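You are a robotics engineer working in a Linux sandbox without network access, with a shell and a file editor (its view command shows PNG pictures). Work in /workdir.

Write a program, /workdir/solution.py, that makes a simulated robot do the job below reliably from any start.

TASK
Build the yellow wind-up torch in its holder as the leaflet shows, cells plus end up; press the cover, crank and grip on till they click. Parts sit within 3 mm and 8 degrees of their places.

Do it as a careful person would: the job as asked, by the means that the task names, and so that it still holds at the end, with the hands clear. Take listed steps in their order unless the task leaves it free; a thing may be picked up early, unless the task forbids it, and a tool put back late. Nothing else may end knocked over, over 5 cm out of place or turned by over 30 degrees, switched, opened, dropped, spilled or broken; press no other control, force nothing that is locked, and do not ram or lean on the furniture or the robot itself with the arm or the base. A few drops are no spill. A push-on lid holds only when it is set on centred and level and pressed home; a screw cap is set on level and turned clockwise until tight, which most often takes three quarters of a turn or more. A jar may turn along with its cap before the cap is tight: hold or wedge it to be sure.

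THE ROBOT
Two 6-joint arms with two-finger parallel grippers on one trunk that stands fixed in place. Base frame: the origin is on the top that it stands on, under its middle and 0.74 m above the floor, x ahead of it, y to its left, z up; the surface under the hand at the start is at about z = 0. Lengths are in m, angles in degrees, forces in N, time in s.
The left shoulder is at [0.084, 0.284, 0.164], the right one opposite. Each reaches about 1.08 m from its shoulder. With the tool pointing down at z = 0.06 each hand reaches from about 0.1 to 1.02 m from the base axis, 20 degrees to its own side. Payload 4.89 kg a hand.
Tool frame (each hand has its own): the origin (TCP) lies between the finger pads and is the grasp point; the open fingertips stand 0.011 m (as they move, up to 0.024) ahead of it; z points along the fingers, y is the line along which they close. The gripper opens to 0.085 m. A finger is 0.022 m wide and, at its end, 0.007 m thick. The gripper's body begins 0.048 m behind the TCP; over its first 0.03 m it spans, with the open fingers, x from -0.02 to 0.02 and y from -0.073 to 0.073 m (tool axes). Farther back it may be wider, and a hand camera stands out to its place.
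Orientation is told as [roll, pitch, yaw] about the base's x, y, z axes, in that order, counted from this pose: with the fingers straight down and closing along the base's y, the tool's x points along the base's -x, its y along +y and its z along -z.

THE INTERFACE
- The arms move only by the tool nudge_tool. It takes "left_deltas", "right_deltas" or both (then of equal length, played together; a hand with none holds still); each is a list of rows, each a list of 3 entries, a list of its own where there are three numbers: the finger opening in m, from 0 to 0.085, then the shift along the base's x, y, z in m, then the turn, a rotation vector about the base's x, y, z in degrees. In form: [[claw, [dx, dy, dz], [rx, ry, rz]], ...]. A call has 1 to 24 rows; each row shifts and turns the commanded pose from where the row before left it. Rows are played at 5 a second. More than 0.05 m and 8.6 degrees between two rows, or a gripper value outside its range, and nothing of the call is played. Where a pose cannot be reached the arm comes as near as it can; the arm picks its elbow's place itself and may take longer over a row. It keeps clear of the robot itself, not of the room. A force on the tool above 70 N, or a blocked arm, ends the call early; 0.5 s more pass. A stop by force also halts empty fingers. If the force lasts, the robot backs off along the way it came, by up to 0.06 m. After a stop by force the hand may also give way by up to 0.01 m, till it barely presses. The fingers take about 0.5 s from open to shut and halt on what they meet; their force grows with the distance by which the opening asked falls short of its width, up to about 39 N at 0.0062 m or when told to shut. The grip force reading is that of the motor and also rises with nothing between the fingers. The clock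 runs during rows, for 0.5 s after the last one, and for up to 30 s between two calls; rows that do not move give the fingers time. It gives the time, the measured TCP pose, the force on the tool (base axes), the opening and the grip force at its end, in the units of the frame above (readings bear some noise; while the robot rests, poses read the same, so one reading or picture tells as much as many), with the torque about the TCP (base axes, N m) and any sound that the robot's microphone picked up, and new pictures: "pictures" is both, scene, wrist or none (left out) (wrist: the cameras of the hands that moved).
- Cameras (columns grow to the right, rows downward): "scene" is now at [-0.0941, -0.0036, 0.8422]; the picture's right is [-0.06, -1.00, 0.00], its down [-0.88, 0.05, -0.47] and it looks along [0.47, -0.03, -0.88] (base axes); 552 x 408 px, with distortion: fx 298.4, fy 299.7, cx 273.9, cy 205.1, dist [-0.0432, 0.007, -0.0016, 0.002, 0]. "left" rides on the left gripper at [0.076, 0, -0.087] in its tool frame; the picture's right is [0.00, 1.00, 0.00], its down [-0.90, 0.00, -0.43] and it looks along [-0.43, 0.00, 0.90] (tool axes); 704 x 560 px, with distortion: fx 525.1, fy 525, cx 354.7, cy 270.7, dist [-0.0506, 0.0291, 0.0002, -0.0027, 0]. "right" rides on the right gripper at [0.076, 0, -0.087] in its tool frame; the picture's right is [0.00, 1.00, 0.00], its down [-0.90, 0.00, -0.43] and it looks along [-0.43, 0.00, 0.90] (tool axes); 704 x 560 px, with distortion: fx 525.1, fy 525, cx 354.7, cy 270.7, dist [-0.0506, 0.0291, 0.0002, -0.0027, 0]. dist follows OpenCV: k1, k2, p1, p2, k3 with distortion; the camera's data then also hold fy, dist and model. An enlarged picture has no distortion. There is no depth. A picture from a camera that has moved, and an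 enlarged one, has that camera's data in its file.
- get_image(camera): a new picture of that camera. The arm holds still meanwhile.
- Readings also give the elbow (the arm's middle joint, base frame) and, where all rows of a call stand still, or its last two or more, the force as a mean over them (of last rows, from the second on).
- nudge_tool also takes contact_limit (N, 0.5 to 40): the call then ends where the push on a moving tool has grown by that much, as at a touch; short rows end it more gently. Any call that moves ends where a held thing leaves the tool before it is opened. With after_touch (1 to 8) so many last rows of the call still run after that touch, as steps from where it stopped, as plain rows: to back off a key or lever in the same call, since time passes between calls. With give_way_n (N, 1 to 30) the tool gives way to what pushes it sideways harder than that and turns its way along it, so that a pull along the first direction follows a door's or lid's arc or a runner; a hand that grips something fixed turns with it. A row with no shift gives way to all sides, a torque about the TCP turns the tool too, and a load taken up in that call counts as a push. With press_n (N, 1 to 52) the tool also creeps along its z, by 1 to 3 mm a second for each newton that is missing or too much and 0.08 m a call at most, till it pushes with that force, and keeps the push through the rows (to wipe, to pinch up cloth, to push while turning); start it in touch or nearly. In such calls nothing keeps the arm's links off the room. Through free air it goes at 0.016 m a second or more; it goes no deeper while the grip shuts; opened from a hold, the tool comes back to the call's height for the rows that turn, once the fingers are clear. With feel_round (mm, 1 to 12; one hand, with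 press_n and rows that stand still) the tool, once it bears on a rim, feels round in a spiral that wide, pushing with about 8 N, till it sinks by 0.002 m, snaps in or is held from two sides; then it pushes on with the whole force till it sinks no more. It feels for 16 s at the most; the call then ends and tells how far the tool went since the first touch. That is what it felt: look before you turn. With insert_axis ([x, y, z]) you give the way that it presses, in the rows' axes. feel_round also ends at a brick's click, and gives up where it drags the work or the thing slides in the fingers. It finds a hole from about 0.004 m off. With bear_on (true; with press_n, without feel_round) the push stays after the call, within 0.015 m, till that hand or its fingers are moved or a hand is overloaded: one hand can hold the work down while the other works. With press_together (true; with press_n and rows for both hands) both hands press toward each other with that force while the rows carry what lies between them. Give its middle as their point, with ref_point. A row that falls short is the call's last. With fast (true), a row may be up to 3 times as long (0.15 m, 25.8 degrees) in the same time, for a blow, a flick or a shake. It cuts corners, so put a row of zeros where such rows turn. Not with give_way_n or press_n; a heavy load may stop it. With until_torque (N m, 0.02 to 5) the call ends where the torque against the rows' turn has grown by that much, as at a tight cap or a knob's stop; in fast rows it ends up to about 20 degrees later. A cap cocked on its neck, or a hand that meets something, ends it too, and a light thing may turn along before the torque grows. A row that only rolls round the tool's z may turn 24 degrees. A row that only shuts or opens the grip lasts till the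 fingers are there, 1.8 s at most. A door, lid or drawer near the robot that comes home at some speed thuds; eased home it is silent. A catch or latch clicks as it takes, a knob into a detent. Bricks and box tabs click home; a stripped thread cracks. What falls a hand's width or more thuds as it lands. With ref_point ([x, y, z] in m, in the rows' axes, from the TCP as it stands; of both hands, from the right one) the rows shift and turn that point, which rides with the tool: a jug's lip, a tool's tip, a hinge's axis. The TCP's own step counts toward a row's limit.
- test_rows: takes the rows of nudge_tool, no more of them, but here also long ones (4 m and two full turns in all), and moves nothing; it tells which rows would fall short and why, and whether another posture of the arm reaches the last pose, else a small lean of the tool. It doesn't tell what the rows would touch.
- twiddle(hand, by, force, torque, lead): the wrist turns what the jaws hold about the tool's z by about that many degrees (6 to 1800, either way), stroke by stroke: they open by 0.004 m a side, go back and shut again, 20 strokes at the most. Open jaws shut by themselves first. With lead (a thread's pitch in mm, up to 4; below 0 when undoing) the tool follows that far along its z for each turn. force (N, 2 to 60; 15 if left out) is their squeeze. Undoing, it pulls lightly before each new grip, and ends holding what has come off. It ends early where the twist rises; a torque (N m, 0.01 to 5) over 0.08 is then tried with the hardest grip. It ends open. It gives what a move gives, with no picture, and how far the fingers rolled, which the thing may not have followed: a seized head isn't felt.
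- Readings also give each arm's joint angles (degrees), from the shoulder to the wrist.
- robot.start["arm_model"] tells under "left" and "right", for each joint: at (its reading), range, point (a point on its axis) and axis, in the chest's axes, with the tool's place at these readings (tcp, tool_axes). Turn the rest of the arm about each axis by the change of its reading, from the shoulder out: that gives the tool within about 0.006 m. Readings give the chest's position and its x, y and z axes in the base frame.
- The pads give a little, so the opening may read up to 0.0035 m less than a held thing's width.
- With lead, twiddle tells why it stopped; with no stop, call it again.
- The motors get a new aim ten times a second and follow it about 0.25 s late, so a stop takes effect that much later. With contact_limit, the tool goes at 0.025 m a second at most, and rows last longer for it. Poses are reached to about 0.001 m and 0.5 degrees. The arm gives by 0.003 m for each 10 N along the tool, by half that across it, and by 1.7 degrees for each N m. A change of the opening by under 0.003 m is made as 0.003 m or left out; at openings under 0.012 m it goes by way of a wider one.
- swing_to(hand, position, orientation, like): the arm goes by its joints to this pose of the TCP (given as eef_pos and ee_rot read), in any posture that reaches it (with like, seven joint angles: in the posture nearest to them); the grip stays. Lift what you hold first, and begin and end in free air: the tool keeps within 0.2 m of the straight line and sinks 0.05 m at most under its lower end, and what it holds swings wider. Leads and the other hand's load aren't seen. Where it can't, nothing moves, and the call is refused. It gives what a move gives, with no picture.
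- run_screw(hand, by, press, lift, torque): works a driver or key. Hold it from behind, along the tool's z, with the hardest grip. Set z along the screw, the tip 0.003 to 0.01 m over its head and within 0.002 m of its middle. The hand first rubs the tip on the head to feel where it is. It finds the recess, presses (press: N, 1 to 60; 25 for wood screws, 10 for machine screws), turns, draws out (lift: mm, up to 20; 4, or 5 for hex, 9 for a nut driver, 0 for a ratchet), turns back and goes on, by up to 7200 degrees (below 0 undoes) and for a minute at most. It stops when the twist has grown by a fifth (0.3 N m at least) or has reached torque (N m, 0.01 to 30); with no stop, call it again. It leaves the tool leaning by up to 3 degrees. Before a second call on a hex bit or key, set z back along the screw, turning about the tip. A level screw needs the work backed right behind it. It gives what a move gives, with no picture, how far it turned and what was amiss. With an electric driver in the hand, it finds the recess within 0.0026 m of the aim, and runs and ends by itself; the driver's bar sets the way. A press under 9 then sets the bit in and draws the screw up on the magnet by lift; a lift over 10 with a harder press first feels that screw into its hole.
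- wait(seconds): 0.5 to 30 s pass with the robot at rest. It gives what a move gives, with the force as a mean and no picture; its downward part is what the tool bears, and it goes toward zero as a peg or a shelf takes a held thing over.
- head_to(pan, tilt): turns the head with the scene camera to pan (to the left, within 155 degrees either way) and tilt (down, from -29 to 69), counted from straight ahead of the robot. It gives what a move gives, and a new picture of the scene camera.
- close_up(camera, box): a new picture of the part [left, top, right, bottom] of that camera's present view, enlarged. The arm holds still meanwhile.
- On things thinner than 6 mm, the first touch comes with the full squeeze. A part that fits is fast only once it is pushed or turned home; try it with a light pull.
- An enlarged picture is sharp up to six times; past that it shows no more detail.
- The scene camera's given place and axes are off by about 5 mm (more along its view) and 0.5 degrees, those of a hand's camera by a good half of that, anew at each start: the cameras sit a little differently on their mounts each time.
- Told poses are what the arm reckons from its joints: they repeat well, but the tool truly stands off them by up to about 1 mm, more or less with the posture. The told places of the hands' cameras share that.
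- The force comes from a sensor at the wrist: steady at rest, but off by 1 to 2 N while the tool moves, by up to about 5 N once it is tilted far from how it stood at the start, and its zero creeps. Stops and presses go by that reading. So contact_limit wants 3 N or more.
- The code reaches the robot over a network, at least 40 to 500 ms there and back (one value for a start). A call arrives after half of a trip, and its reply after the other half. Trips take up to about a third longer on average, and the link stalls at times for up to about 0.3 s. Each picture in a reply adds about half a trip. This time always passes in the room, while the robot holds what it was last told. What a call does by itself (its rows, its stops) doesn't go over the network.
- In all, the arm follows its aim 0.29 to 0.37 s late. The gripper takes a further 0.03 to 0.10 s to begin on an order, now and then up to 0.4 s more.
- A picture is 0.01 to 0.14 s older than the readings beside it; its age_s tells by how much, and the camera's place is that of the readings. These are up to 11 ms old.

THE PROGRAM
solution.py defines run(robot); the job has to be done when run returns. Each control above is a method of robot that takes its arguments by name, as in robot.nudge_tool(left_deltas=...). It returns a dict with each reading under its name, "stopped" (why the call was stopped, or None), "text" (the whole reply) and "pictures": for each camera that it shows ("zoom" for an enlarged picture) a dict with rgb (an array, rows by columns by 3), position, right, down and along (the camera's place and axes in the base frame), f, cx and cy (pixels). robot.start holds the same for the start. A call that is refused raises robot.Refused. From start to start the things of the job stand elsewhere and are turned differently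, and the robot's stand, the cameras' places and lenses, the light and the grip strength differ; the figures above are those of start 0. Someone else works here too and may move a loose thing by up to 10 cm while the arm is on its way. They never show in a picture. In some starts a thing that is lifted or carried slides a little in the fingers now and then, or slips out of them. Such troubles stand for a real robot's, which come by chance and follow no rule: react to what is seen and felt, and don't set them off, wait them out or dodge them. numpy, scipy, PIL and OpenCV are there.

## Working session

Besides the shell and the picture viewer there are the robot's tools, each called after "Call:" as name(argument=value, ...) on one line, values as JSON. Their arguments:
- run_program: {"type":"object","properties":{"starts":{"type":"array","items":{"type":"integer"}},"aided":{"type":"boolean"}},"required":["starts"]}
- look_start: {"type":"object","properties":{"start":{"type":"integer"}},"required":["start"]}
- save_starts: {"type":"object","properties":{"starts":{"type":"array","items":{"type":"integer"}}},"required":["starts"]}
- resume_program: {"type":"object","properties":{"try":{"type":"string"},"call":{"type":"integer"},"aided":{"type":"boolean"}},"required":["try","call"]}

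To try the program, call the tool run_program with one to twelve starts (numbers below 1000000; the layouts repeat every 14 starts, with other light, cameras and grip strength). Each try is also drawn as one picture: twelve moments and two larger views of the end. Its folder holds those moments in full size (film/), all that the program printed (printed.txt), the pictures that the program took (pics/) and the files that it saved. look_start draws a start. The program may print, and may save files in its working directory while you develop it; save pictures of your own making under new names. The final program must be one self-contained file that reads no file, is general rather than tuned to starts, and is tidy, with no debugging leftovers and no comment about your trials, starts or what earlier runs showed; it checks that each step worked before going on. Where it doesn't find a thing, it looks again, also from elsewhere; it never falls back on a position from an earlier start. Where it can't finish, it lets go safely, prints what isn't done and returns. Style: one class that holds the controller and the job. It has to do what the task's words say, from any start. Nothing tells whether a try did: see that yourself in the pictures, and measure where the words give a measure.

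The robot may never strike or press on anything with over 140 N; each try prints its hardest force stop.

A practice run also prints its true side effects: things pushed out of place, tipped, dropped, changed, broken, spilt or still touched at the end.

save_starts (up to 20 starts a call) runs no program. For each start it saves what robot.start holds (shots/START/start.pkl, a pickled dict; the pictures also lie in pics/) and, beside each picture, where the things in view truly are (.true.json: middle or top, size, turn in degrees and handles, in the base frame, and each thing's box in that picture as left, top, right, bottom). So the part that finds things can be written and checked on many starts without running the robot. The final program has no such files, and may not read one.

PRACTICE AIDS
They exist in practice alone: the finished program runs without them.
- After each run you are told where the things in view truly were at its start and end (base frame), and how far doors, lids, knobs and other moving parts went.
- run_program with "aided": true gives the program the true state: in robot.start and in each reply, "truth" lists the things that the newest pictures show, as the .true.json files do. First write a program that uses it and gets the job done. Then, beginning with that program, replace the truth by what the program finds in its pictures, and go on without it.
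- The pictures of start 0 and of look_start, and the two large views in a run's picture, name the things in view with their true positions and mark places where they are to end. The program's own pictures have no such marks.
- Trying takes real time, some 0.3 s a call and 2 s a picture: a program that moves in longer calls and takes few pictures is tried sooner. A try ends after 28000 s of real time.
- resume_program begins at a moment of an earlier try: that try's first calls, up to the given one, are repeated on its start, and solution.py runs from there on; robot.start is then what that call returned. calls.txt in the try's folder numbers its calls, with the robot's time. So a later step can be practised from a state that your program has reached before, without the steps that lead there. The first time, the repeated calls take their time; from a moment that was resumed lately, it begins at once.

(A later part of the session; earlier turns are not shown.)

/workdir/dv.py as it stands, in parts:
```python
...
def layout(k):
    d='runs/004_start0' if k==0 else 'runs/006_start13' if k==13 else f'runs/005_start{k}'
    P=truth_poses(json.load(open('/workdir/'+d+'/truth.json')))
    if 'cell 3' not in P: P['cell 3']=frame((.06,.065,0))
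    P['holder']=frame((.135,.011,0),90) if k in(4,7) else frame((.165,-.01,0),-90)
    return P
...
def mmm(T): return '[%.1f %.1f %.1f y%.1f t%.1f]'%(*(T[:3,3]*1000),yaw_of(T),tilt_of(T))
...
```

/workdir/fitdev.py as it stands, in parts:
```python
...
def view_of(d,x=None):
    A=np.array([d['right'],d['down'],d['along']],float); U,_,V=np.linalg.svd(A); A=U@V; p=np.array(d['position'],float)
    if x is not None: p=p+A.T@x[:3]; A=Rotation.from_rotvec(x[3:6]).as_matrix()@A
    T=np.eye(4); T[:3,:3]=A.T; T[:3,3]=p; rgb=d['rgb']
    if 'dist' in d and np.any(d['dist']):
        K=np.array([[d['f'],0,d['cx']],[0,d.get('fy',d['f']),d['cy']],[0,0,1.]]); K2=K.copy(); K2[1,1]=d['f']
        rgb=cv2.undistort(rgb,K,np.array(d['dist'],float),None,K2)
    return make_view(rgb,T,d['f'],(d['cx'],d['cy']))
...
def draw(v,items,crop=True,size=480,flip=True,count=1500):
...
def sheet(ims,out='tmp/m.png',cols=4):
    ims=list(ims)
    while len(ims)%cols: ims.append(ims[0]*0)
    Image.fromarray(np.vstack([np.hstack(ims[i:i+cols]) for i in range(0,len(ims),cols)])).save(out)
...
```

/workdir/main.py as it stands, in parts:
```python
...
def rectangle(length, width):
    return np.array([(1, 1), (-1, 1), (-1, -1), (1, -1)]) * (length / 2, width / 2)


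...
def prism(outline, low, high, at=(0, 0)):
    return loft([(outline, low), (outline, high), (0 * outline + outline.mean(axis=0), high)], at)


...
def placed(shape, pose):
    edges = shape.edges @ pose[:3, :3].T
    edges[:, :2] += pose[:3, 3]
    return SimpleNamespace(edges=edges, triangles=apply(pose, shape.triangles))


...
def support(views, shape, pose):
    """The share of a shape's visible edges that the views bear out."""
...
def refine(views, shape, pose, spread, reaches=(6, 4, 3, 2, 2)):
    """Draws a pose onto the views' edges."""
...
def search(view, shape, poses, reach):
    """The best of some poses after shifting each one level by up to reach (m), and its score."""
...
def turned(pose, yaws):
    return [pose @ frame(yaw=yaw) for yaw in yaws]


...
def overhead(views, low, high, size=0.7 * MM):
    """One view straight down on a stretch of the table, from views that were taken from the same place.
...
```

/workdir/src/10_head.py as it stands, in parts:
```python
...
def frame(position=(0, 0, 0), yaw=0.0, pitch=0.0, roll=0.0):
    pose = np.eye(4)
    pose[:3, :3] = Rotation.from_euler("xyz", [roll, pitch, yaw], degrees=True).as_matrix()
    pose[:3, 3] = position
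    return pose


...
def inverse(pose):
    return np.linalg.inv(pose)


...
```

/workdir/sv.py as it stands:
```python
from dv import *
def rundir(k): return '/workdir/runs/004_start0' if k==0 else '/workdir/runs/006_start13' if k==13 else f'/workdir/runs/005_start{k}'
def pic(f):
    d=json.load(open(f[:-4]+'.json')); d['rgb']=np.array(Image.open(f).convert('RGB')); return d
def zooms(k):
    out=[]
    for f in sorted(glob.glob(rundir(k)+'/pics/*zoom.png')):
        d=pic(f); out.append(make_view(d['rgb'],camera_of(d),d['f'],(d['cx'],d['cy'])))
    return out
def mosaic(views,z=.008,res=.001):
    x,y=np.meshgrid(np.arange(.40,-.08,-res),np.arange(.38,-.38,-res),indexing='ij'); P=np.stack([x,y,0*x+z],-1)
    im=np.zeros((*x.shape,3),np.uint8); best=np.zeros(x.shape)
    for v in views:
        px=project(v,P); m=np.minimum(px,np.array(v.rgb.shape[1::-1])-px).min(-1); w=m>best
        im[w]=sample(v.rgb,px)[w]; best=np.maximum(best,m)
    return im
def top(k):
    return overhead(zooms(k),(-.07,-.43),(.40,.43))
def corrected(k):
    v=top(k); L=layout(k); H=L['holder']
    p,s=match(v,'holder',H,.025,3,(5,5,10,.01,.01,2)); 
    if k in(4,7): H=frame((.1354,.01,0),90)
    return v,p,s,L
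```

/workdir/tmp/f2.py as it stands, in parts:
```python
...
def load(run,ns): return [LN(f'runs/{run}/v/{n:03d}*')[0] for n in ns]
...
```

View /workdir/tmp/m.png

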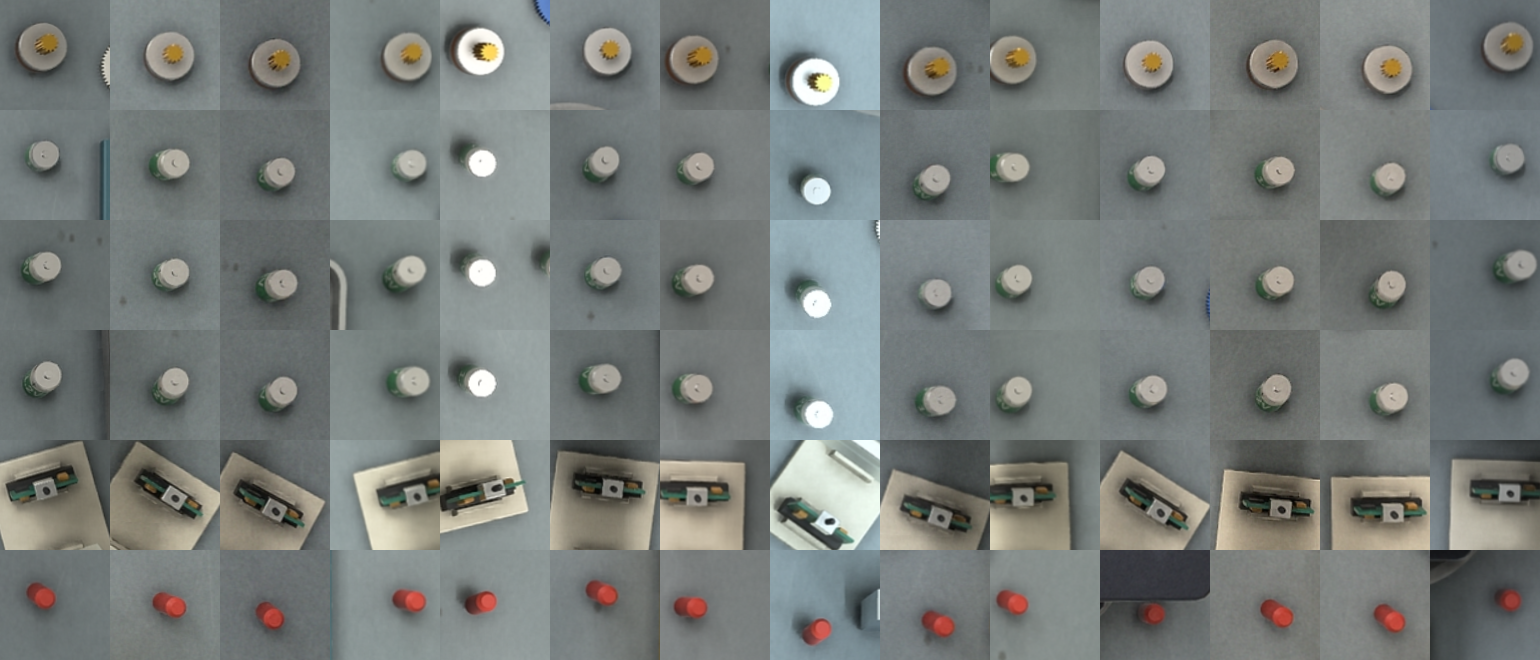

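```bash
cd /workdir; python - <<'E'
import json,glob
for k in range(14):
    d='runs/004_start0' if k==0 else 'runs/006_start13' if k==13 else f'runs/005_start{k}'
    print(k,[(t['name'],t['tilt']) for t in json.load(open(d+'/truth.json')) if t.get('tilt')], len(json.load(open(d+'/truth.json'))))
E
```

```text
0 [] 15
1 [] 15
2 [] 15
3 [] 15
4 [] 15
5 [] 15
6 [] 15
7 [] 15
8 [] 15
9 [] 15
10 [] 15
11 [] 15
12 [] 15
13 [] 15
```

```bash
cd /workdir; cat > tmp/s5.py <<'E'
import sys; sys.path.insert(0,'/workdir')
from sv import *
ims=[]
for k in (4,7,3,9):
    f=sorted(glob.glob(rundir(k)+'/pics/*scene.png'))[-1]; d=pic(f); print(d['position'],d['along'],d.keys())
    ims.append(cv2.resize(d['rgb'],None,fx=1.4,fy=1.4))
sheet(ims,cols=2)
E
OMP_NUM_THREADS=1 python tmp/s5.py
```

```text
[-0.1027, -0.0, 0.8349] [0.3638, 0.0001, -0.9315] dict_keys(['position', 'right', 'down', 'along', 'f', 'cx', 'cy', 'fy', 'dist', 'model', 'age_s', 'rgb'])
[-0.1028, -0.0001, 0.8349] [0.3623, -0.0004, -0.9321] dict_keys(['position', 'right', 'down', 'along', 'f', 'cx', 'cy', 'fy', 'dist', 'model', 'age_s', 'rgb'])
[-0.1028, 0.0, 0.8348] [0.3614, -0.0001, -0.9324] dict_keys(['position', 'right', 'down', 'along', 'f', 'cx', 'cy', 'fy', 'dist', 'model', 'age_s', 'rgb'])
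[-0.1029, -0.0001, 0.8348] [0.3612, -0.0007, -0.9325] dict_keys(['position', 'right', 'down', 'along', 'f', 'cx', 'cy', 'fy', 'dist', 'model', 'age_s', 'rgb'])
```

View /workdir/tmp/m.png

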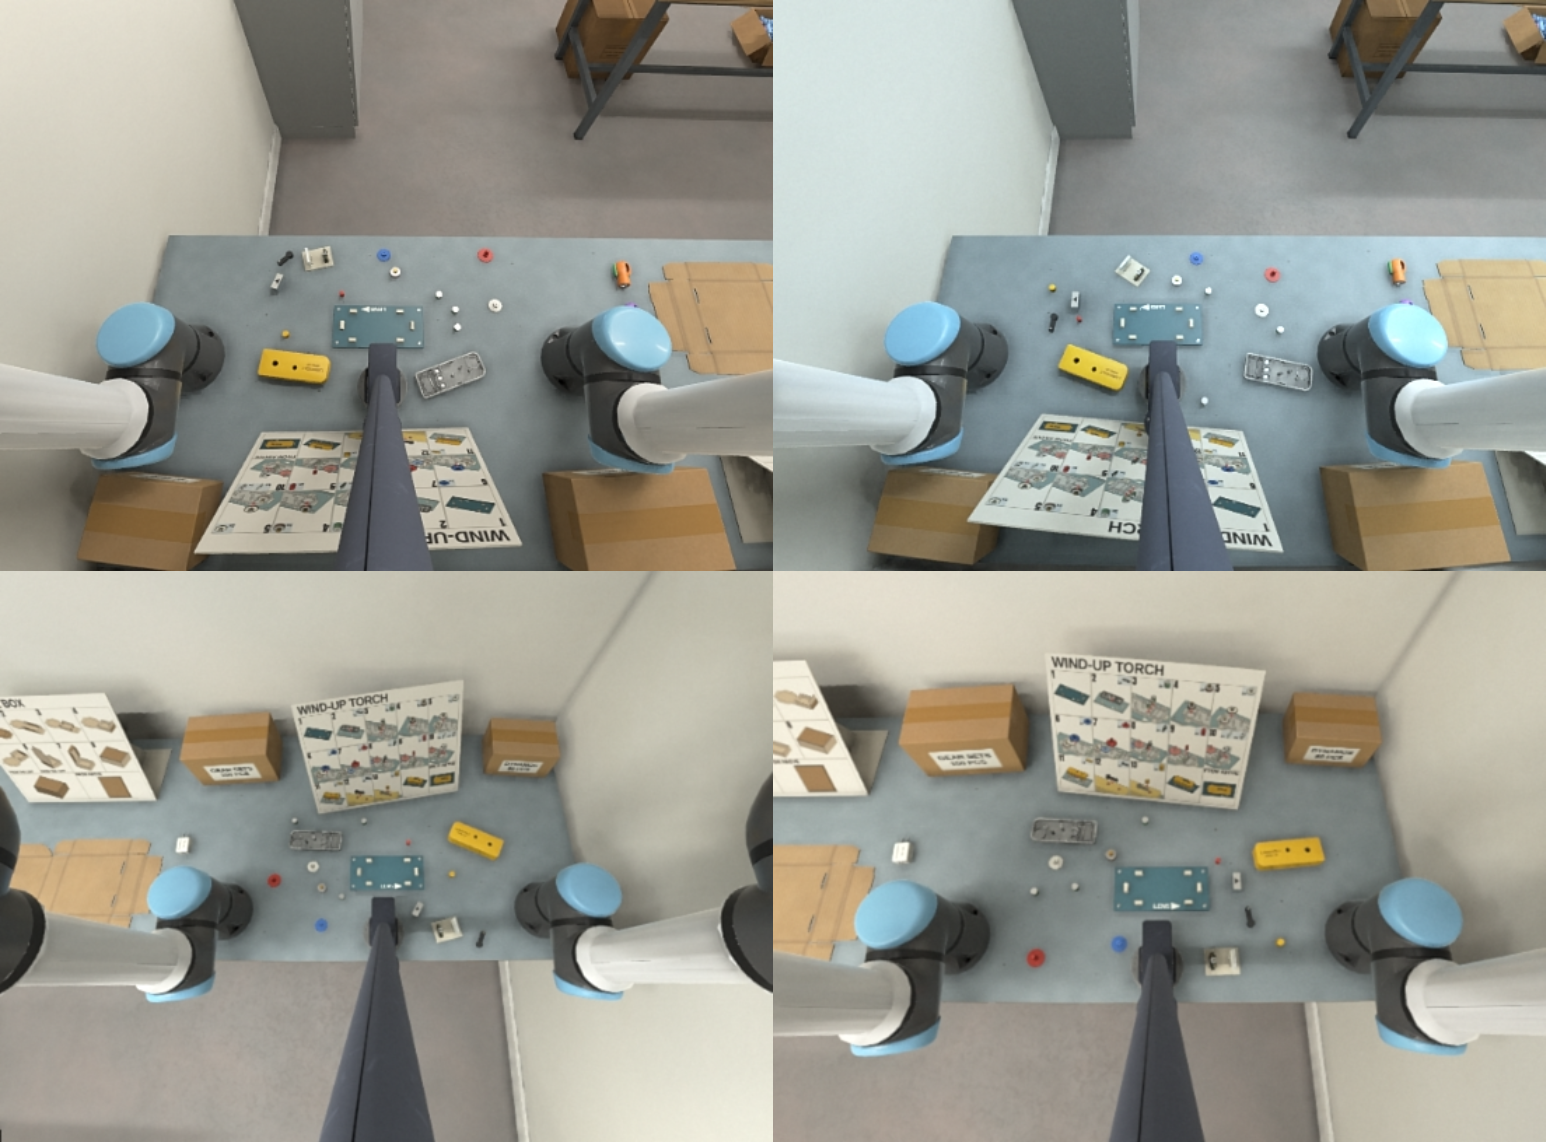

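```bash
cd /workdir; cat > tmp/s6.py <<'E'
import sys; sys.path.insert(0,'/workdir')
from sv import *
ims=[]
LOW=placed(prism(rectangle(2, 420), 0, 110, (1, 0)), frame(pitch=LEAFLET_LEAN))
LOW.edges=LOW.edges[LOW.edges[:,:2,2].min(axis=1)<.01]
for k in range(14):
    f=sorted(glob.glob(rundir(k)+'/pics/*scene.png'))[-1]; w=view_of(pic(f)); H=layout(k)['holder']; t=time.time()
    seed=H@frame((0,.21,0),90)
    v=overhead([w],seed[:2,3]-(.45,.45),seed[:2,3]+(.45,.45),.003); v.hidden=[ROBOT_SHAPE.triangles]
    p,s=search(v,LOW,turned(seed,np.arange(-14,14.1,.7)),.1)
    p2,s2=search(v,LEAFLET,turned(p,np.arange(-1,1.1,.5)),.012)
    p2=refine([v],LEAFLET,p2,(10,10,.01,.01,2,2))
    print(k,mmm(p),'%.2f'%s,mmm(p2),'%.2f %.2f'%(s2,support([v],LEAFLET,p2)),'%.1f'%(time.time()-t),mmm(inverse(H)@p2))
    ims.append(draw(v,[(LEAFLET,p2),(LOW,p)],size=300,flip=False))
sheet(ims,cols=5)
E
OMP_NUM_THREADS=1 python tmp/s6.py
```

```text
0 [330.9 72.2 0.0 y1.4 t0.0] 0.48 [328.5 82.7 0.0 y1.4 t0.1] 0.32 0.38 0.2 [-92.7 163.5 0.0 y91.4 t0.1]
1 [339.8 42.9 -0.0 y-0.0 t0.0] 0.66 [339.1 38.3 -0.0 y-0.0 t0.1] 0.31 0.39 0.2 [-48.3 174.1 -0.0 y90.0 t0.1]
2 [348.6 -57.0 -0.0 y-5.6 t0.0] 0.56 [347.5 -60.9 0.0 y-5.8 t0.2] 0.35 0.45 0.2 [50.9 182.5 0.0 y84.2 t0.2]
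3 [398.5 -15.9 -0.0 y10.5 t0.0] 0.62 [399.1 -12.8 0.0 y11.3 t0.0] 0.50 0.59 0.2 [2.8 234.1 0.0 y101.3 t0.0]
4 [-86.8 40.4 -0.0 y-178.6 t0.0] 0.72 [-82.6 38.9 -0.0 y-179.7 t0.3] 0.63 0.74 0.1 [27.9 217.6 -0.0 y90.3 t0.3]
5 [348.6 -54.1 -0.0 y2.8 t0.0] 0.66 [348.7 -53.4 0.0 y2.9 t0.7] 0.42 0.51 0.2 [43.4 183.7 0.0 y92.9 t0.7]
6 [360.3 -39.4 -0.0 y-9.1 t0.0] 0.68 [360.5 -40.5 0.0 y-8.8 t0.4] 0.46 0.51 0.2 [30.5 195.5 0.0 y81.2 t0.4]
7 [-77.9 34.5 -0.0 y175.8 t0.0] 0.69 [-80.0 29.5 -0.0 y175.7 t0.1] 0.33 0.38 0.1 [18.5 215.0 -0.0 y85.7 t0.1]
8 [392.6 -77.6 -0.0 y-0.0 t0.0] 0.59 [392.8 -81.3 0.0 y-0.3 t0.2] 0.54 0.65 0.2 [71.3 227.8 0.0 y89.7 t0.2]
9 [363.2 25.3 -0.0 y-6.3 t0.0] 0.67 [363.6 23.1 -0.0 y-6.4 t0.4] 0.58 0.70 0.2 [-33.1 198.6 -0.0 y83.6 t0.4]
10 [416.1 22.3 0.0 y-1.4 t0.0] 0.64 [416.3 18.4 0.0 y-1.7 t0.1] 0.57 0.70 0.2 [-28.4 251.3 0.0 y88.3 t0.1]
11 [360.3 -4.1 0.0 y-1.4 t0.0] 0.58 [360.7 -6.8 0.0 y-1.7 t0.2] 0.51 0.64 0.2 [-3.2 195.7 0.0 y88.3 t0.2]
12 [383.8 -12.9 -0.0 y-10.5 t0.0] 0.60 [382.3 -18.5 0.0 y-10.9 t0.1] 0.48 0.60 0.2 [8.5 217.3 0.0 y79.1 t0.1]
13 [416.1 -30.6 -0.0 y-2.8 t0.0] 0.60 [415.1 -42.3 -0.0 y-3.4 t0.4] 0.50 0.62 0.2 [32.3 250.1 -0.0 y86.6 t0.4]
```

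View /workdir/tmp/m.png

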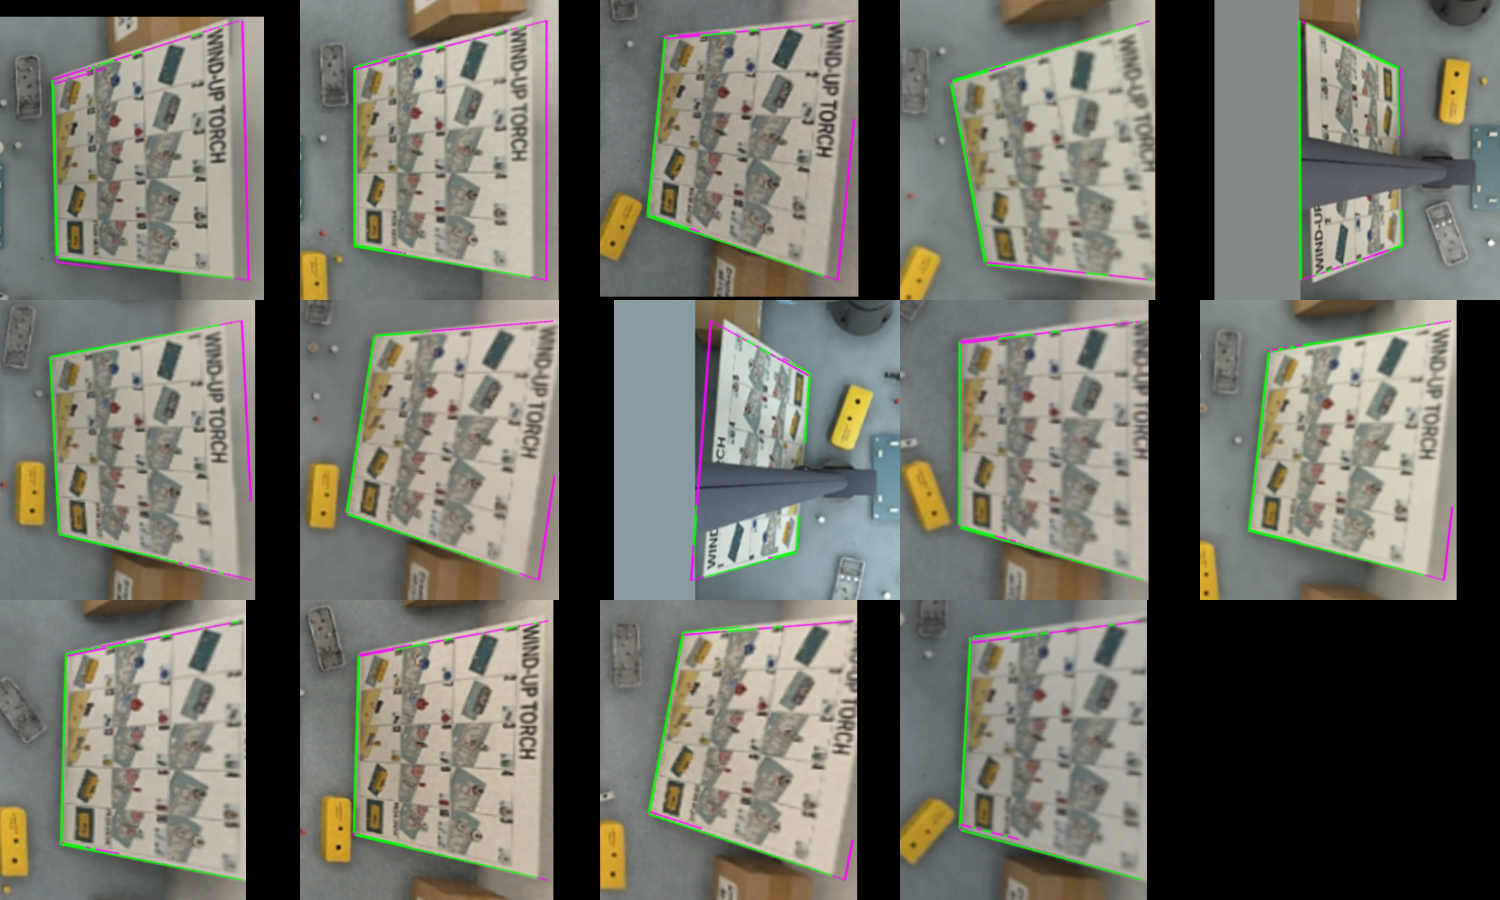

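```bash
cd /workdir; cat > tmp/s7.py <<'E'
import sys; sys.path.insert(0,'/workdir')
from sv import *
LOW=placed(prism(rectangle(2, 420), 0, 110, (1, 0)), frame(pitch=LEAFLET_LEAN))
LOW.edges=LOW.edges[LOW.edges[:,:2,2].min(axis=1)<.01]
D=[]
for k in range(14):
    f=sorted(glob.glob(rundir(k)+'/pics/*scene.png'))[-1]; w=view_of(pic(f)); H=layout(k)['holder']; t=time.time()
    seed=H@frame((0,.21,0),90); w.hidden=[ROBOT_SHAPE.triangles]
    v=overhead([w],seed[:2,3]-(.45,.45),seed[:2,3]+(.45,.45),.003); v.hidden=[ROBOT_SHAPE.triangles]
    p,s=search(v,LOW,turned(seed,np.arange(-14,14.1,.7)),.1); D.append((w,p))
for lean in (20,23,25,27,29,31,33):
  o=[]
  for top in (255,260,265):
    S=placed(prism(rectangle(2, 420), 0, top/np.cos(np.radians(lean)), (1, 0)), frame(pitch=lean))
    o.append(np.mean([support([w],S,refine([w],S,search(w,S,turned(p,[-1,-.5,0,.5,1]),.012)[0],(5,5,3,.2,.2,1),(3,2))) for w,p in D]))
  print(lean,np.round(o,2))
E
OMP_NUM_THREADS=1 python tmp/s7.py
```

```text
20 [0.51 0.45 0.48]
23 [0.52 0.57 0.59]
25 [0.64 0.59 0.53]
27 [0.61 0.58 0.63]
29 [0.58 0.68 0.79]
31 [0.74 0.78 0.72]
33 [0.73 0.66 0.51]
```

```bash
cd /workdir; grep -n -A14 "== cell 1\|== cover\|== crank\|== grip\|== button" runs/014_start9/log.txt | cut -c1-420; tail -30 runs/014_start9/printed.txt
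```

```text
24:99 == cell 1 right False
25-105   12 step cell 1 score 0.71 [322.7 25.9 0.0 y-104.0 t0.0]
26-110 err [-0.15  0.1  -0.13] [ 0.09 -0.21 -0.1 ] point [-0.15  0.1  -0.13] None
27-111 width 0.01 33.5 [-0.1 -0.2  0.1]
28-111   13 step cell 1 score 0.67 [322.9 25.6 0.0 y-104.0 t0.0]
29-111 in hand [0.2 -0.1 -33.6 y-100.1 t0.2] free [-0.9 -0.0 -32.1 y-100.1 t0.7]
30-114 lifted [ 0.1 -0.2 -0.3] {"right joints allow a turn about the tool's z of": [120.0, -220.0]}
31-119   14 step cell 1 score 0.67 [181.9 -37.6 51.0 y0.6 t0.4]
32-119 in hand [0.3 -0.1 -33.6 y-100.1 t0.2] free [0.0 -0.1 -33.0 y-100.1 t0.8]
33-119   15 step case score 0.70 [164.9 -13.4 8.0 y-89.3 t0.0]
34-119 free [164.9 -13.5 8.3 y-89.3 t0.2]
35-127 err [-0.31 -0.25  0.31] [-0.14  0.18 -0.  ] point [-0.42 -0.33  0.3 ] None
36-128 err [-0.41 -0.45  0.31] [ 0.27 -0.36  0.  ] point [-0.21 -0.29  0.31]
37-140    7.6:0,-0,0{"right joints allow a turn about the tool's z of": [220.0, -120.0]} 6.4:0,0,0{"right joints allow a turn about the tool's z of": [220.0, -120.0]} 5.2:0,-0,0{"right joints allow a turn about the tool's z of": [220.0, -120.0]} 5.2:-1,0,3{"right joints allow a turn about the tool's z of": [220.0, -120.0]} 3.8:0,-0,0{"right joints allow a turn about the tool's z of": [220.0, -120.0]} 2.9:0,0,1{"right
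38-141 eased [-0.8 -0.1  3.5] err [-0.21 -0.55  0.41] [ 0.27 -0.36  0.  ] point [-0.01 -0.39  0.41]
--
160:516 == button right True
161-522   52 step button score 0.87 [225.3 -132.9 0.0 y-80.0 t0.0]
162-528 err [ 0.01 -0.35 -0.2 ] [-0.28  0.15 -0.2 ] point [ 0.01 -0.35 -0.2 ] None
163-529 width 0.01 34.0 [-0.2 -0.5  0.9]
164-529   53 step button score 0.63 [225.0 -133.0 0.0 y-80.0 t0.0]
165-529 in hand [0.5 -0.3 -29.5 y19.8 t0.3] free [0.4 -0.3 -29.5 y19.8 t0.7]
166-531 lifted [ 0.2 -0.3 -0.4] {"right joints allow a turn about the tool's z of": [210.0, -130.0]}
167-535   54 step button score 0.64 [165.3 -52.5 66.5 y-60.0 t0.4]
168-535 in hand [0.5 -0.3 -29.5 y19.8 t0.3] free [0.1 -0.3 -29.0 y19.8 t0.7]
169-535   55 step case score 0.55 [164.4 -12.6 8.0 y-89.4 t0.0]
170-535 free [164.3 -12.1 9.0 y-89.3 t0.3]
171-540 err [0.01 0.01 0.32] [ 0.16  0.23 -0.  ] point [-0.11  0.09  0.32] None
172-540 err [0.01 0.01 0.32] [ 0.16  0.23 -0.  ] point [-0.11  0.09  0.32]
173-550    7.9:0,-0,0{"right joints allow a turn about the tool's z of": [220.0, -120.0]} 7.8:0,-0,0{"right joints allow a turn about the tool's z of": [220.0, -120.0]} 6.1:-0,0,1{"right joints allow a turn about the tool's z of": [220.0, -120.0]} 5.2:-0,0,1{"right joints allow a turn about the tool's z of": [220.0, -120.0]} 3.8:-0,-0,0{"right joints allow a turn about the tool's z of": [220.0, -120.0]} 2.7:-0,-0,0{"
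174-554   56 step button score 0.75 [165.7 -52.3 33.0 y-60.0 t0.0]
--
210:645 == cover right True
211-650   67 step cover score 0.43 [239.3 -284.2 -0.0 y-83.9 t0.0]
212-655 err [-0.06  0.2   0.36] [ 0.1   0.01 -0.2 ] point [-0.06  0.2   0.36] None
213-657 width 0.06 33.6 [0.3 0.  0.8]
214-657   68 step cover score 0.35 [238.8 -285.3 -0.0 y-83.9 t0.0]
215-657 in hand [1.0 -0.8 -27.4 y-0.2 t0.2] free [0.6 -1.9 -26.5 y-0.0 t3.2]
216-659 lifted [ 0.2  0.2 -1. ] {"right joints allow a turn about the tool's z of": [270.0, -80.0]}
217-664   69 step cover score 0.39 [163.3 -12.7 68.0 y-89.8 t0.1]
218-664 in hand [0.7 -1.0 -27.4 y-0.4 t0.2] free [0.7 -2.1 -26.7 y-0.3 t3.7]
219-664   70 step holder score 0.78 [164.4 -9.8 0.0 y-89.4 t0.0]
220-664 free [164.5 -9.8 0.2 y-89.4 t0.2]
221-669 err [ 0.02 -0.17  0.33] [0.1  0.   0.07] point [ 0.02 -0.13  0.33] None
222-704    13.5:-0,-0,-0{"right joints allow a turn about the tool's z of": [210.0, -140.0]} 13.5:-0,-0,-0{"right joints allow a turn about the tool's z of": [210.0, -140.0]} 12.3:-0,-0,-0{"right joints allow a turn about the tool's z of": [210.0, -140.0]} 11.0:-0,-0,-0{"right joints allow a turn about the tool's z of": [210.0, -140.0]} 9.8:0,-1,0{"right joints allow a turn about the tool's z of": [210.0, -140.0]} 8.
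223-705 eased [-0.6  0.  12.4] err [ 0.52 -0.27  8.83] [0.1  0.   0.17] point [ 0.52 -0.23  8.83]
224-709   71 step cover score 0.41 [164.4 -11.9 19.0 y-88.1 t0.0]
--
233:765 == crank left False
234-775   78 step crank score 0.68 [90.9 -193.1 0.0 y6.4 t0.0]
235-781 err [-0.49 -0.26  0.33] [ 0.11 -0.09  0.15] point [-0.49 -0.26  0.33] None
236-782 width 0.02 33.9 [-0.6  0.1  0.3]
237-782   79 step crank score 0.67 [91.2 -194.5 0.0 y7.7 t0.0]
238-782 in hand [-0.4 -1.7 -26.4 y1.0 t0.1] free [-0.8 -1.4 -25.8 y0.8 t1.0]
239-784 lifted [-0.3  0.1  0.1] {"left joints allow a turn about the tool's z of": [250.0, -90.0]}
240-791   80 step crank score 0.66 [169.2 -7.2 67.1 y-88.1 t0.2]
241-791 in hand [-0.4 -1.6 -26.4 y0.9 t0.1] free [-0.7 -1.4 -25.9 y0.8 t1.0]
242-791   81 step cover score 0.47 [164.7 -11.0 19.0 y-89.2 t0.0]
243-791 free [164.8 -11.1 17.9 y-89.4 t1.1]
244-797 err [0.25 0.23 0.3 ] [ 0.   -0.1   0.22] point [0.3  0.23 0.29] None
245-828    9.9:-0,0,1{"left joints allow a turn about the tool's z of": [140.0, -200.0]} 8.7:-0,0,0{"left joints allow a turn about the tool's z of": [140.0, -200.0]} 7.7:-0,0,0{"left joints allow a turn about the tool's z of": [140.0, -200.0]} 6.8:-0,0,0{"left joints allow a turn about the tool's z of": [140.0, -200.0]} 5.9:-0,0,0{"left joints allow a turn about the tool's z of": [140.0, -200.0]} 4.5:-1,-0,0{"left j
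246-829 eased [-0.7 -2.6 16.5] err [-0.35  2.23  3.9 ] [0.4  0.1  0.22] point [-0.39  2.41  3.9 ]
247-834   82 step crank score 0.52 [169.2 -10.2 47.0 y-89.4 t0.0]
--
249:834 == grip left False
250-839   83 step grip score 0.83 [49.6 -249.0 0.0 y-99.0 t0.0]
251-846 err [0.05 0.19 0.37] [-0.05  0.09 -0.2 ] point [0.05 0.19 0.37] None
252-848 width 0.01 33.7 [-0.9  0.4  0.7]
253-848   84 step grip score 0.77 [48.2 -250.1 0.0 y-99.0 t0.0]
254-848 in hand [0.0 -1.7 -27.8 y-40.2 t0.1] free [-0.5 -1.4 -27.2 y-40.2 t1.1]
255-850 lifted [-0.5  0.  -0.2] {"left joints allow a turn about the tool's z of": [180.0, -120.0]}
256-855   85 step grip score 0.70 [167.7 -40.3 73.8 y-129.3 t0.6]
257-855 in hand [0.0 -1.7 -27.8 y-40.2 t0.1] free [-0.5 -1.4 -27.3 y-40.2 t0.9]
258-855   86 step cover score 0.49 [165.5 -6.5 19.0 y-89.7 t0.0]
259-855 free [165.4 -4.8 18.0 y-89.9 t0.8]
260-862 err [-0.11 -0.19  0.4 ] [-0.2 -0.1  0. ] point [-0.06 -0.28  0.39] None
261-864 err [-0.11 -0.19  0.3 ] [-0.2 -0.1  0. ] point [-0.06 -0.28  0.29]
262-895    10.1:-0,1,1{"left joints allow a turn about the tool's z of": [140.0, -200.0]} 9.1:-1,1,0{"left joints allow a turn about the tool's z of": [140.0, -200.0]} 8.1:-1,0,0{"left joints allow a turn about the tool's z of": [140.0, -200.0]} 7.9:-1,1,3{"left joints allow a turn about the tool's z of": [140.0, -200.0]} 7.9:-1,1,6{"left joints allow a turn about the tool's z of": [140.0, -200.0]} 7.9:-1,2,9{"left j
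263-896 eased [ 0.8  3.6 14.5] err [-0.21 -0.89  7.  ] [0.1 0.  0.1] point [-0.21 -0.84  7.  ]
```

```bash
cd /workdir; sed 's/{"[a-z]* joints allow[^}]*\]}//g; s/"[a-z]* joints allow[^]]*\]//g' runs/014_start9/log.txt | grep -E "^[0-9]+    [0-9]|==" | cut -c1-900; cat runs/014_start9/printed.txt | tail; cat runs/014_start9/calls.txt | tail -2
```

```text
55 == case right False
94    10.4:-0,-0,-0 10.4:0,0,-0 9.2:-0,-0,-0 8.1:0,-0,-0 6.8:-0,0,-0 5.7:-0,-0,-0 4.8:0,0,0 3.6:1,0,0 2.6:0,-0,0 1.5:0,-0,-0 0.4:-0,-0,2 0.4:0,0,-0 0.3:0,1,2 0.3:-1,0,5 0.2:0,1,8 0.2:-1,-3,16 err [-0.02 -0.82 -0.21] [-0.2 -0.   0.1] point [-0.02 -0.9  -0.21]
99 == cell 1 right False
140    7.6:0,-0,0 6.4:0,0,0 5.2:0,-0,0 5.2:-1,0,3 3.8:0,-0,0 2.9:0,0,1 1.6:0,0,0 0.6:-0,0,0 -0.1:-0,0,2 -0.1:-1,-0,3 -0.4:-1,-1,6 -0.4:-2,-2,10 -0.4:-2,-2,12 err [-0.21 -0.55  0.41] [ 0.27 -0.36  0.  ] point [-0.01 -0.39  0.41]
144 == cell 2 right False
182    8.3:-0,0,0 7.5:-0,0,0 6.6:-0,-0,0 5.4:-0,-0,0 4.5:0,0,1 3.3:-0,-0,-0 2.2:0,0,0 1.3:0,0,0 0.1:0,0,0 -0.1:-0,-0,3 -0.1:-0,-0,3 -0.1:-1,-1,6 -0.1:-2,-2,9 -0.2:-2,-2,12 err [-0.21  0.13  0.21] [-0.21 -0.84  0.  ] point [0.29 0.   0.2 ]
187 == cell 3 right False
231    8.2:-0,-0,0 7.3:-0,-0,0 6.2:-1,-0,0 5.3:0,0,0 4.1:0,0,0 3.2:-0,0,0 2.3:-0,0,0 1.1:-0,-0,0 -0.0:-0,0,0 -0.1:-0,0,3 -0.1:-1,-1,6 -0.1:-1,-1,6 -0.1:-2,-2,9 -0.1:-2,-2,12 err [-0.08 -0.04  0.11] [-0.11  0.5  -0.  ] point [-0.37 -0.1   0.11]
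236 == dynamo right False
278    6.9:0,-0,0 5.7:0,-0,0 4.6:0,-0,0 3.5:0,0,-0 2.7:-0,0,0 1.5:-0,0,1 0.2:0,0,1 0.2:-0,-0,0 -0.0:-0,0,3 -0.0:-1,-1,6 -0.1:-1,-1,9 -0.2:-1,-3,12 err [-0.07 -0.14  0.21] [-0.01  0.14  0.  ] point [-0.16 -0.15  0.21]
282 == white gear right False
326    11.1:0,0,0 9.9:-0,-0,0 9.0:-0,-0,0 8.0:0,-0,0 6.9:0,-0,0 5.9:-0,0,0 5.9:-0,0,0 3.8:-0,0,0 2.9:0,0,0 1.8:-0,-0,0 0.9:-0,-0,0 0.8:0,-0,0 -0.0:-0,-1,4 -0.1:-1,-2,6 -0.1:-1,-2,9 -0.2:-1,-3,12 err [ 0.19 -0.81  0.21] [ 0.9  -0.75  0.  ] point [ 0.57 -0.35  0.21]
347 == blue gear right True
392    10.9:0,0,0 10.8:-0,-0,0 9.2:0,-0,0 8.1:0,-0,0 7.5:0,-1,1 6.4:-0,-1,1 5.3:-0,-0,0 4.2:0,-0,0 3.1:-0,0,0 2.2:-0,0,0 1.2:-0,-0,0 -0.1:-0,-0,0 -0.2:-0,-0,2 -0.2:-0,0,3 -0.2:-0,0,6 -0.3:-0,-0,8 -0.3:-0,-0,11 err [-0.39 -0.01  0.31] [ 0.31 -0.56  0.  ] point [-0.1   0.15  0.31]
412 == red gear right False
454    11.7:0,0,0 10.5:-0,-0,0 9.3:-0,-0,0 8.4:-0,-0,0 7.5:0,-0,0 6.8:0,-0,0 5.7:-0,-0,0 4.5:-0,-0,1 3.5:0,-0,0 2.3:-0,-0,0 1.4:-0,-0,0 0.5:0,0,0 0.4:-0,-0,3 0.4:0,-0,3 0.4:-1,-2,6 0.3:-1,-2,9 0.3:-1,-2,12 err [-0.41  0.19 -0.28] [-0.32 -0.47 -0.1 ] point [-0.18  0.03 -0.28]
475 == board right True
510    7.8:0,-0,1 6.7:-0,-0,1 5.6:0,0,1 4.3:0,-0,0 3.3:-0,-0,0 2.6:0,-0,0 1.5:0,-0,0 0.1:0,-0,1 -0.1:0,0,3 -0.2:-0,-0,4 -0.2:0,-0,6 -0.2:-0,-0,9 -0.3:0,-0,12 err [0.1  0.09 0.32] [ 0.    0.   -0.03] point [0.1  0.09 0.32]
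516 == button right True
550    7.9:0,-0,0 7.8:0,-0,0 6.1:-0,0,1 5.2:-0,0,1 3.8:-0,-0,0 2.7:-0,-0,0 1.9:-0,-0,1 1.9:0,-0,0 0.1:0,-0,0 -0.2:-0,-0,3 -0.3:0,-0,4 err [0.01 0.01 0.32] [ 0.18  0.13 -0.  ] point [-0.06  0.1   0.32]
554 == lens right True
597    15.0:-0,-0,0 14.0:0,-0,0 13.0:-0,-0,1 11.7:-0,-1,0 10.7:-0,-0,0 10.6:0,-0,0 9.8:-0,-1,0 8.1:0,-1,0 6.9:0,-1,0 5.7:-0,-0,0 4.7:-0,-0,0 4.7:-0,-1,0 2.7:-0,-1,0 1.7:-0,-1,-0 0.7:-0,-1,0 0.7:-0,-0,0 -0.0:0,-0,3 -0.0:1,-1,6 -0.0:0,-1,9 -0.1:1,-0,12 err [0.28 0.53 0.13] [-0.6   0.29 -0.13] point [0.07 0.11 0.13]
602 == reflector right True
640    8.0:0,-0,0 7.0:0,-0,1 6.0:-0,-0,1 4.8:0,-0,0 3.8:-0,-1,0 2.8:0,-1,-0 1.8:-0,-0,0 0.7:-0,-0,0 0.3:-0,-0,2 0.3:-1,-0,3 0.2:-0,-1,6 0.1:-1,-0,9 0.1:-1,-1,12 err [-0.3  -0.26 -0.07] [ 0.3  -0.3  -0.03] point [-0.1  -0.05 -0.09]
645 == cover right True
704    13.5:-0,-0,-0 13.5:-0,-0,-0 12.3:-0,-0,-0 11.0:-0,-0,-0 9.8:0,-1,0 8.7:-0,-1,-0 7.6:-0,-0,-0 7.6:-0,-0,-0 6.4:0,-0,-0 5.1:0,-0,-0 4.0:-1,-0,0 2.8:-0,-0,0 1.4:-0,-0,0 1.0:0,-0,1 0.9:-0,-0,3 0.9:0,-0,6 1.0:-0,-0,8 1.0:-0,-0,12 0.9:0,-0,14 0.8:-0,-0,17 0.8:-0,0,19 0.7:-1,-1,22 -0.1:-1,-0,23{, 'heard': 'snap'} -0.2:-0,-0,25 -0.2:-1,-0,28 -0.2:-0,-0,30 -0.4:-1,-0,32 -0.6:-1,-1,33 -2.0:-1,-1,33 -3.0:-1,-1,33 -4.0:-1,-1,33 -5.4:-1,-1,33 -6.3:-1,-0,33 -6.4:-1,-0,33 -7.9:-1,-0,33 -8.7:-1,-0,34 -8.8:-0,-0,36 -9.0:-1,-0,39 err [ 0.42 -0.27  9.03] [0.1  0.   0.17] point [ 0.42 -0.23  9.03]
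765 == crank left False
828    9.9:-0,0,1 8.7:-0,0,0 7.7:-0,0,0 6.8:-0,0,0 5.9:-0,0,0 4.5:-1,-0,0 3.6:-1,0,0 2.5:-1,-0,0 1.6:-1,-1,1 1.2:-1,-1,2 1.2:-1,0,4 1.1:-1,1,6 1.2:-1,1,9 1.1:-2,0,11 1.1:-2,0,14 1.0:-1,1,16 0.9:-3,1,19 0.8:-1,1,21 -0.2:-1,0,21{, 'heard': 'snap'} -0.3:-1,1,24 -0.7:-2,0,25 -1.7:-2,1,25 -2.8:-2,0,25 -3.8:-2,-0,25 -4.0:-2,2,26 -4.0:-2,0,29 -4.1:-3,0,32 -4.1:-3,1,34 -4.1:-4,2,37 -4.1:-4,2,40 -4.2:-4,3,43 -4.2:-4,4,46 -4.2:-5,5,48 -4.2:-5,5,51 err [-0.45  2.53  4.2 ] [0.3  0.1  0.22] point [-0.49  2.67  4.2 ]
834 == grip left False
895    10.1:-0,1,1 9.1:-1,1,0 8.1:-1,0,0 7.9:-1,1,3 7.9:-1,1,6 7.9:-1,2,9 7.8:-0,-0,11 7.7:-2,3,14 7.6:-0,1,16 7.0:-2,1,16 6.4:-1,3,17 6.1:-0,5,19 3.8:-2,5,17 2.3:-2,5,16 1.5:-3,8,17 0.5:-3,9,17 -0.8:-3,8,16 -0.8:-3,6,18 -0.9:-3,9,21 -1.2:-4,8,22 -1.3:-4,10,26 -1.6:-4,11,28 -1.8:-3,12,28 -2.1:-4,12,30 -3.3:-4,11,31 -3.4:-4,11,30 -3.7:-2,12,33 -4.7:-4,12,34 -4.9:-2,10,36 -5.6:-4,10,37 -5.7:-2,13,39 -6.1:-2,13,41 -6.5:-2,11,43 -6.9:-3,11,46 err [-0.31 -0.89  6.9 ] [0.1 0.  0. ] point [-0.31 -0.84  6.9 ]
716 907.0 s swing_to
717 908.8 s swing_to
```

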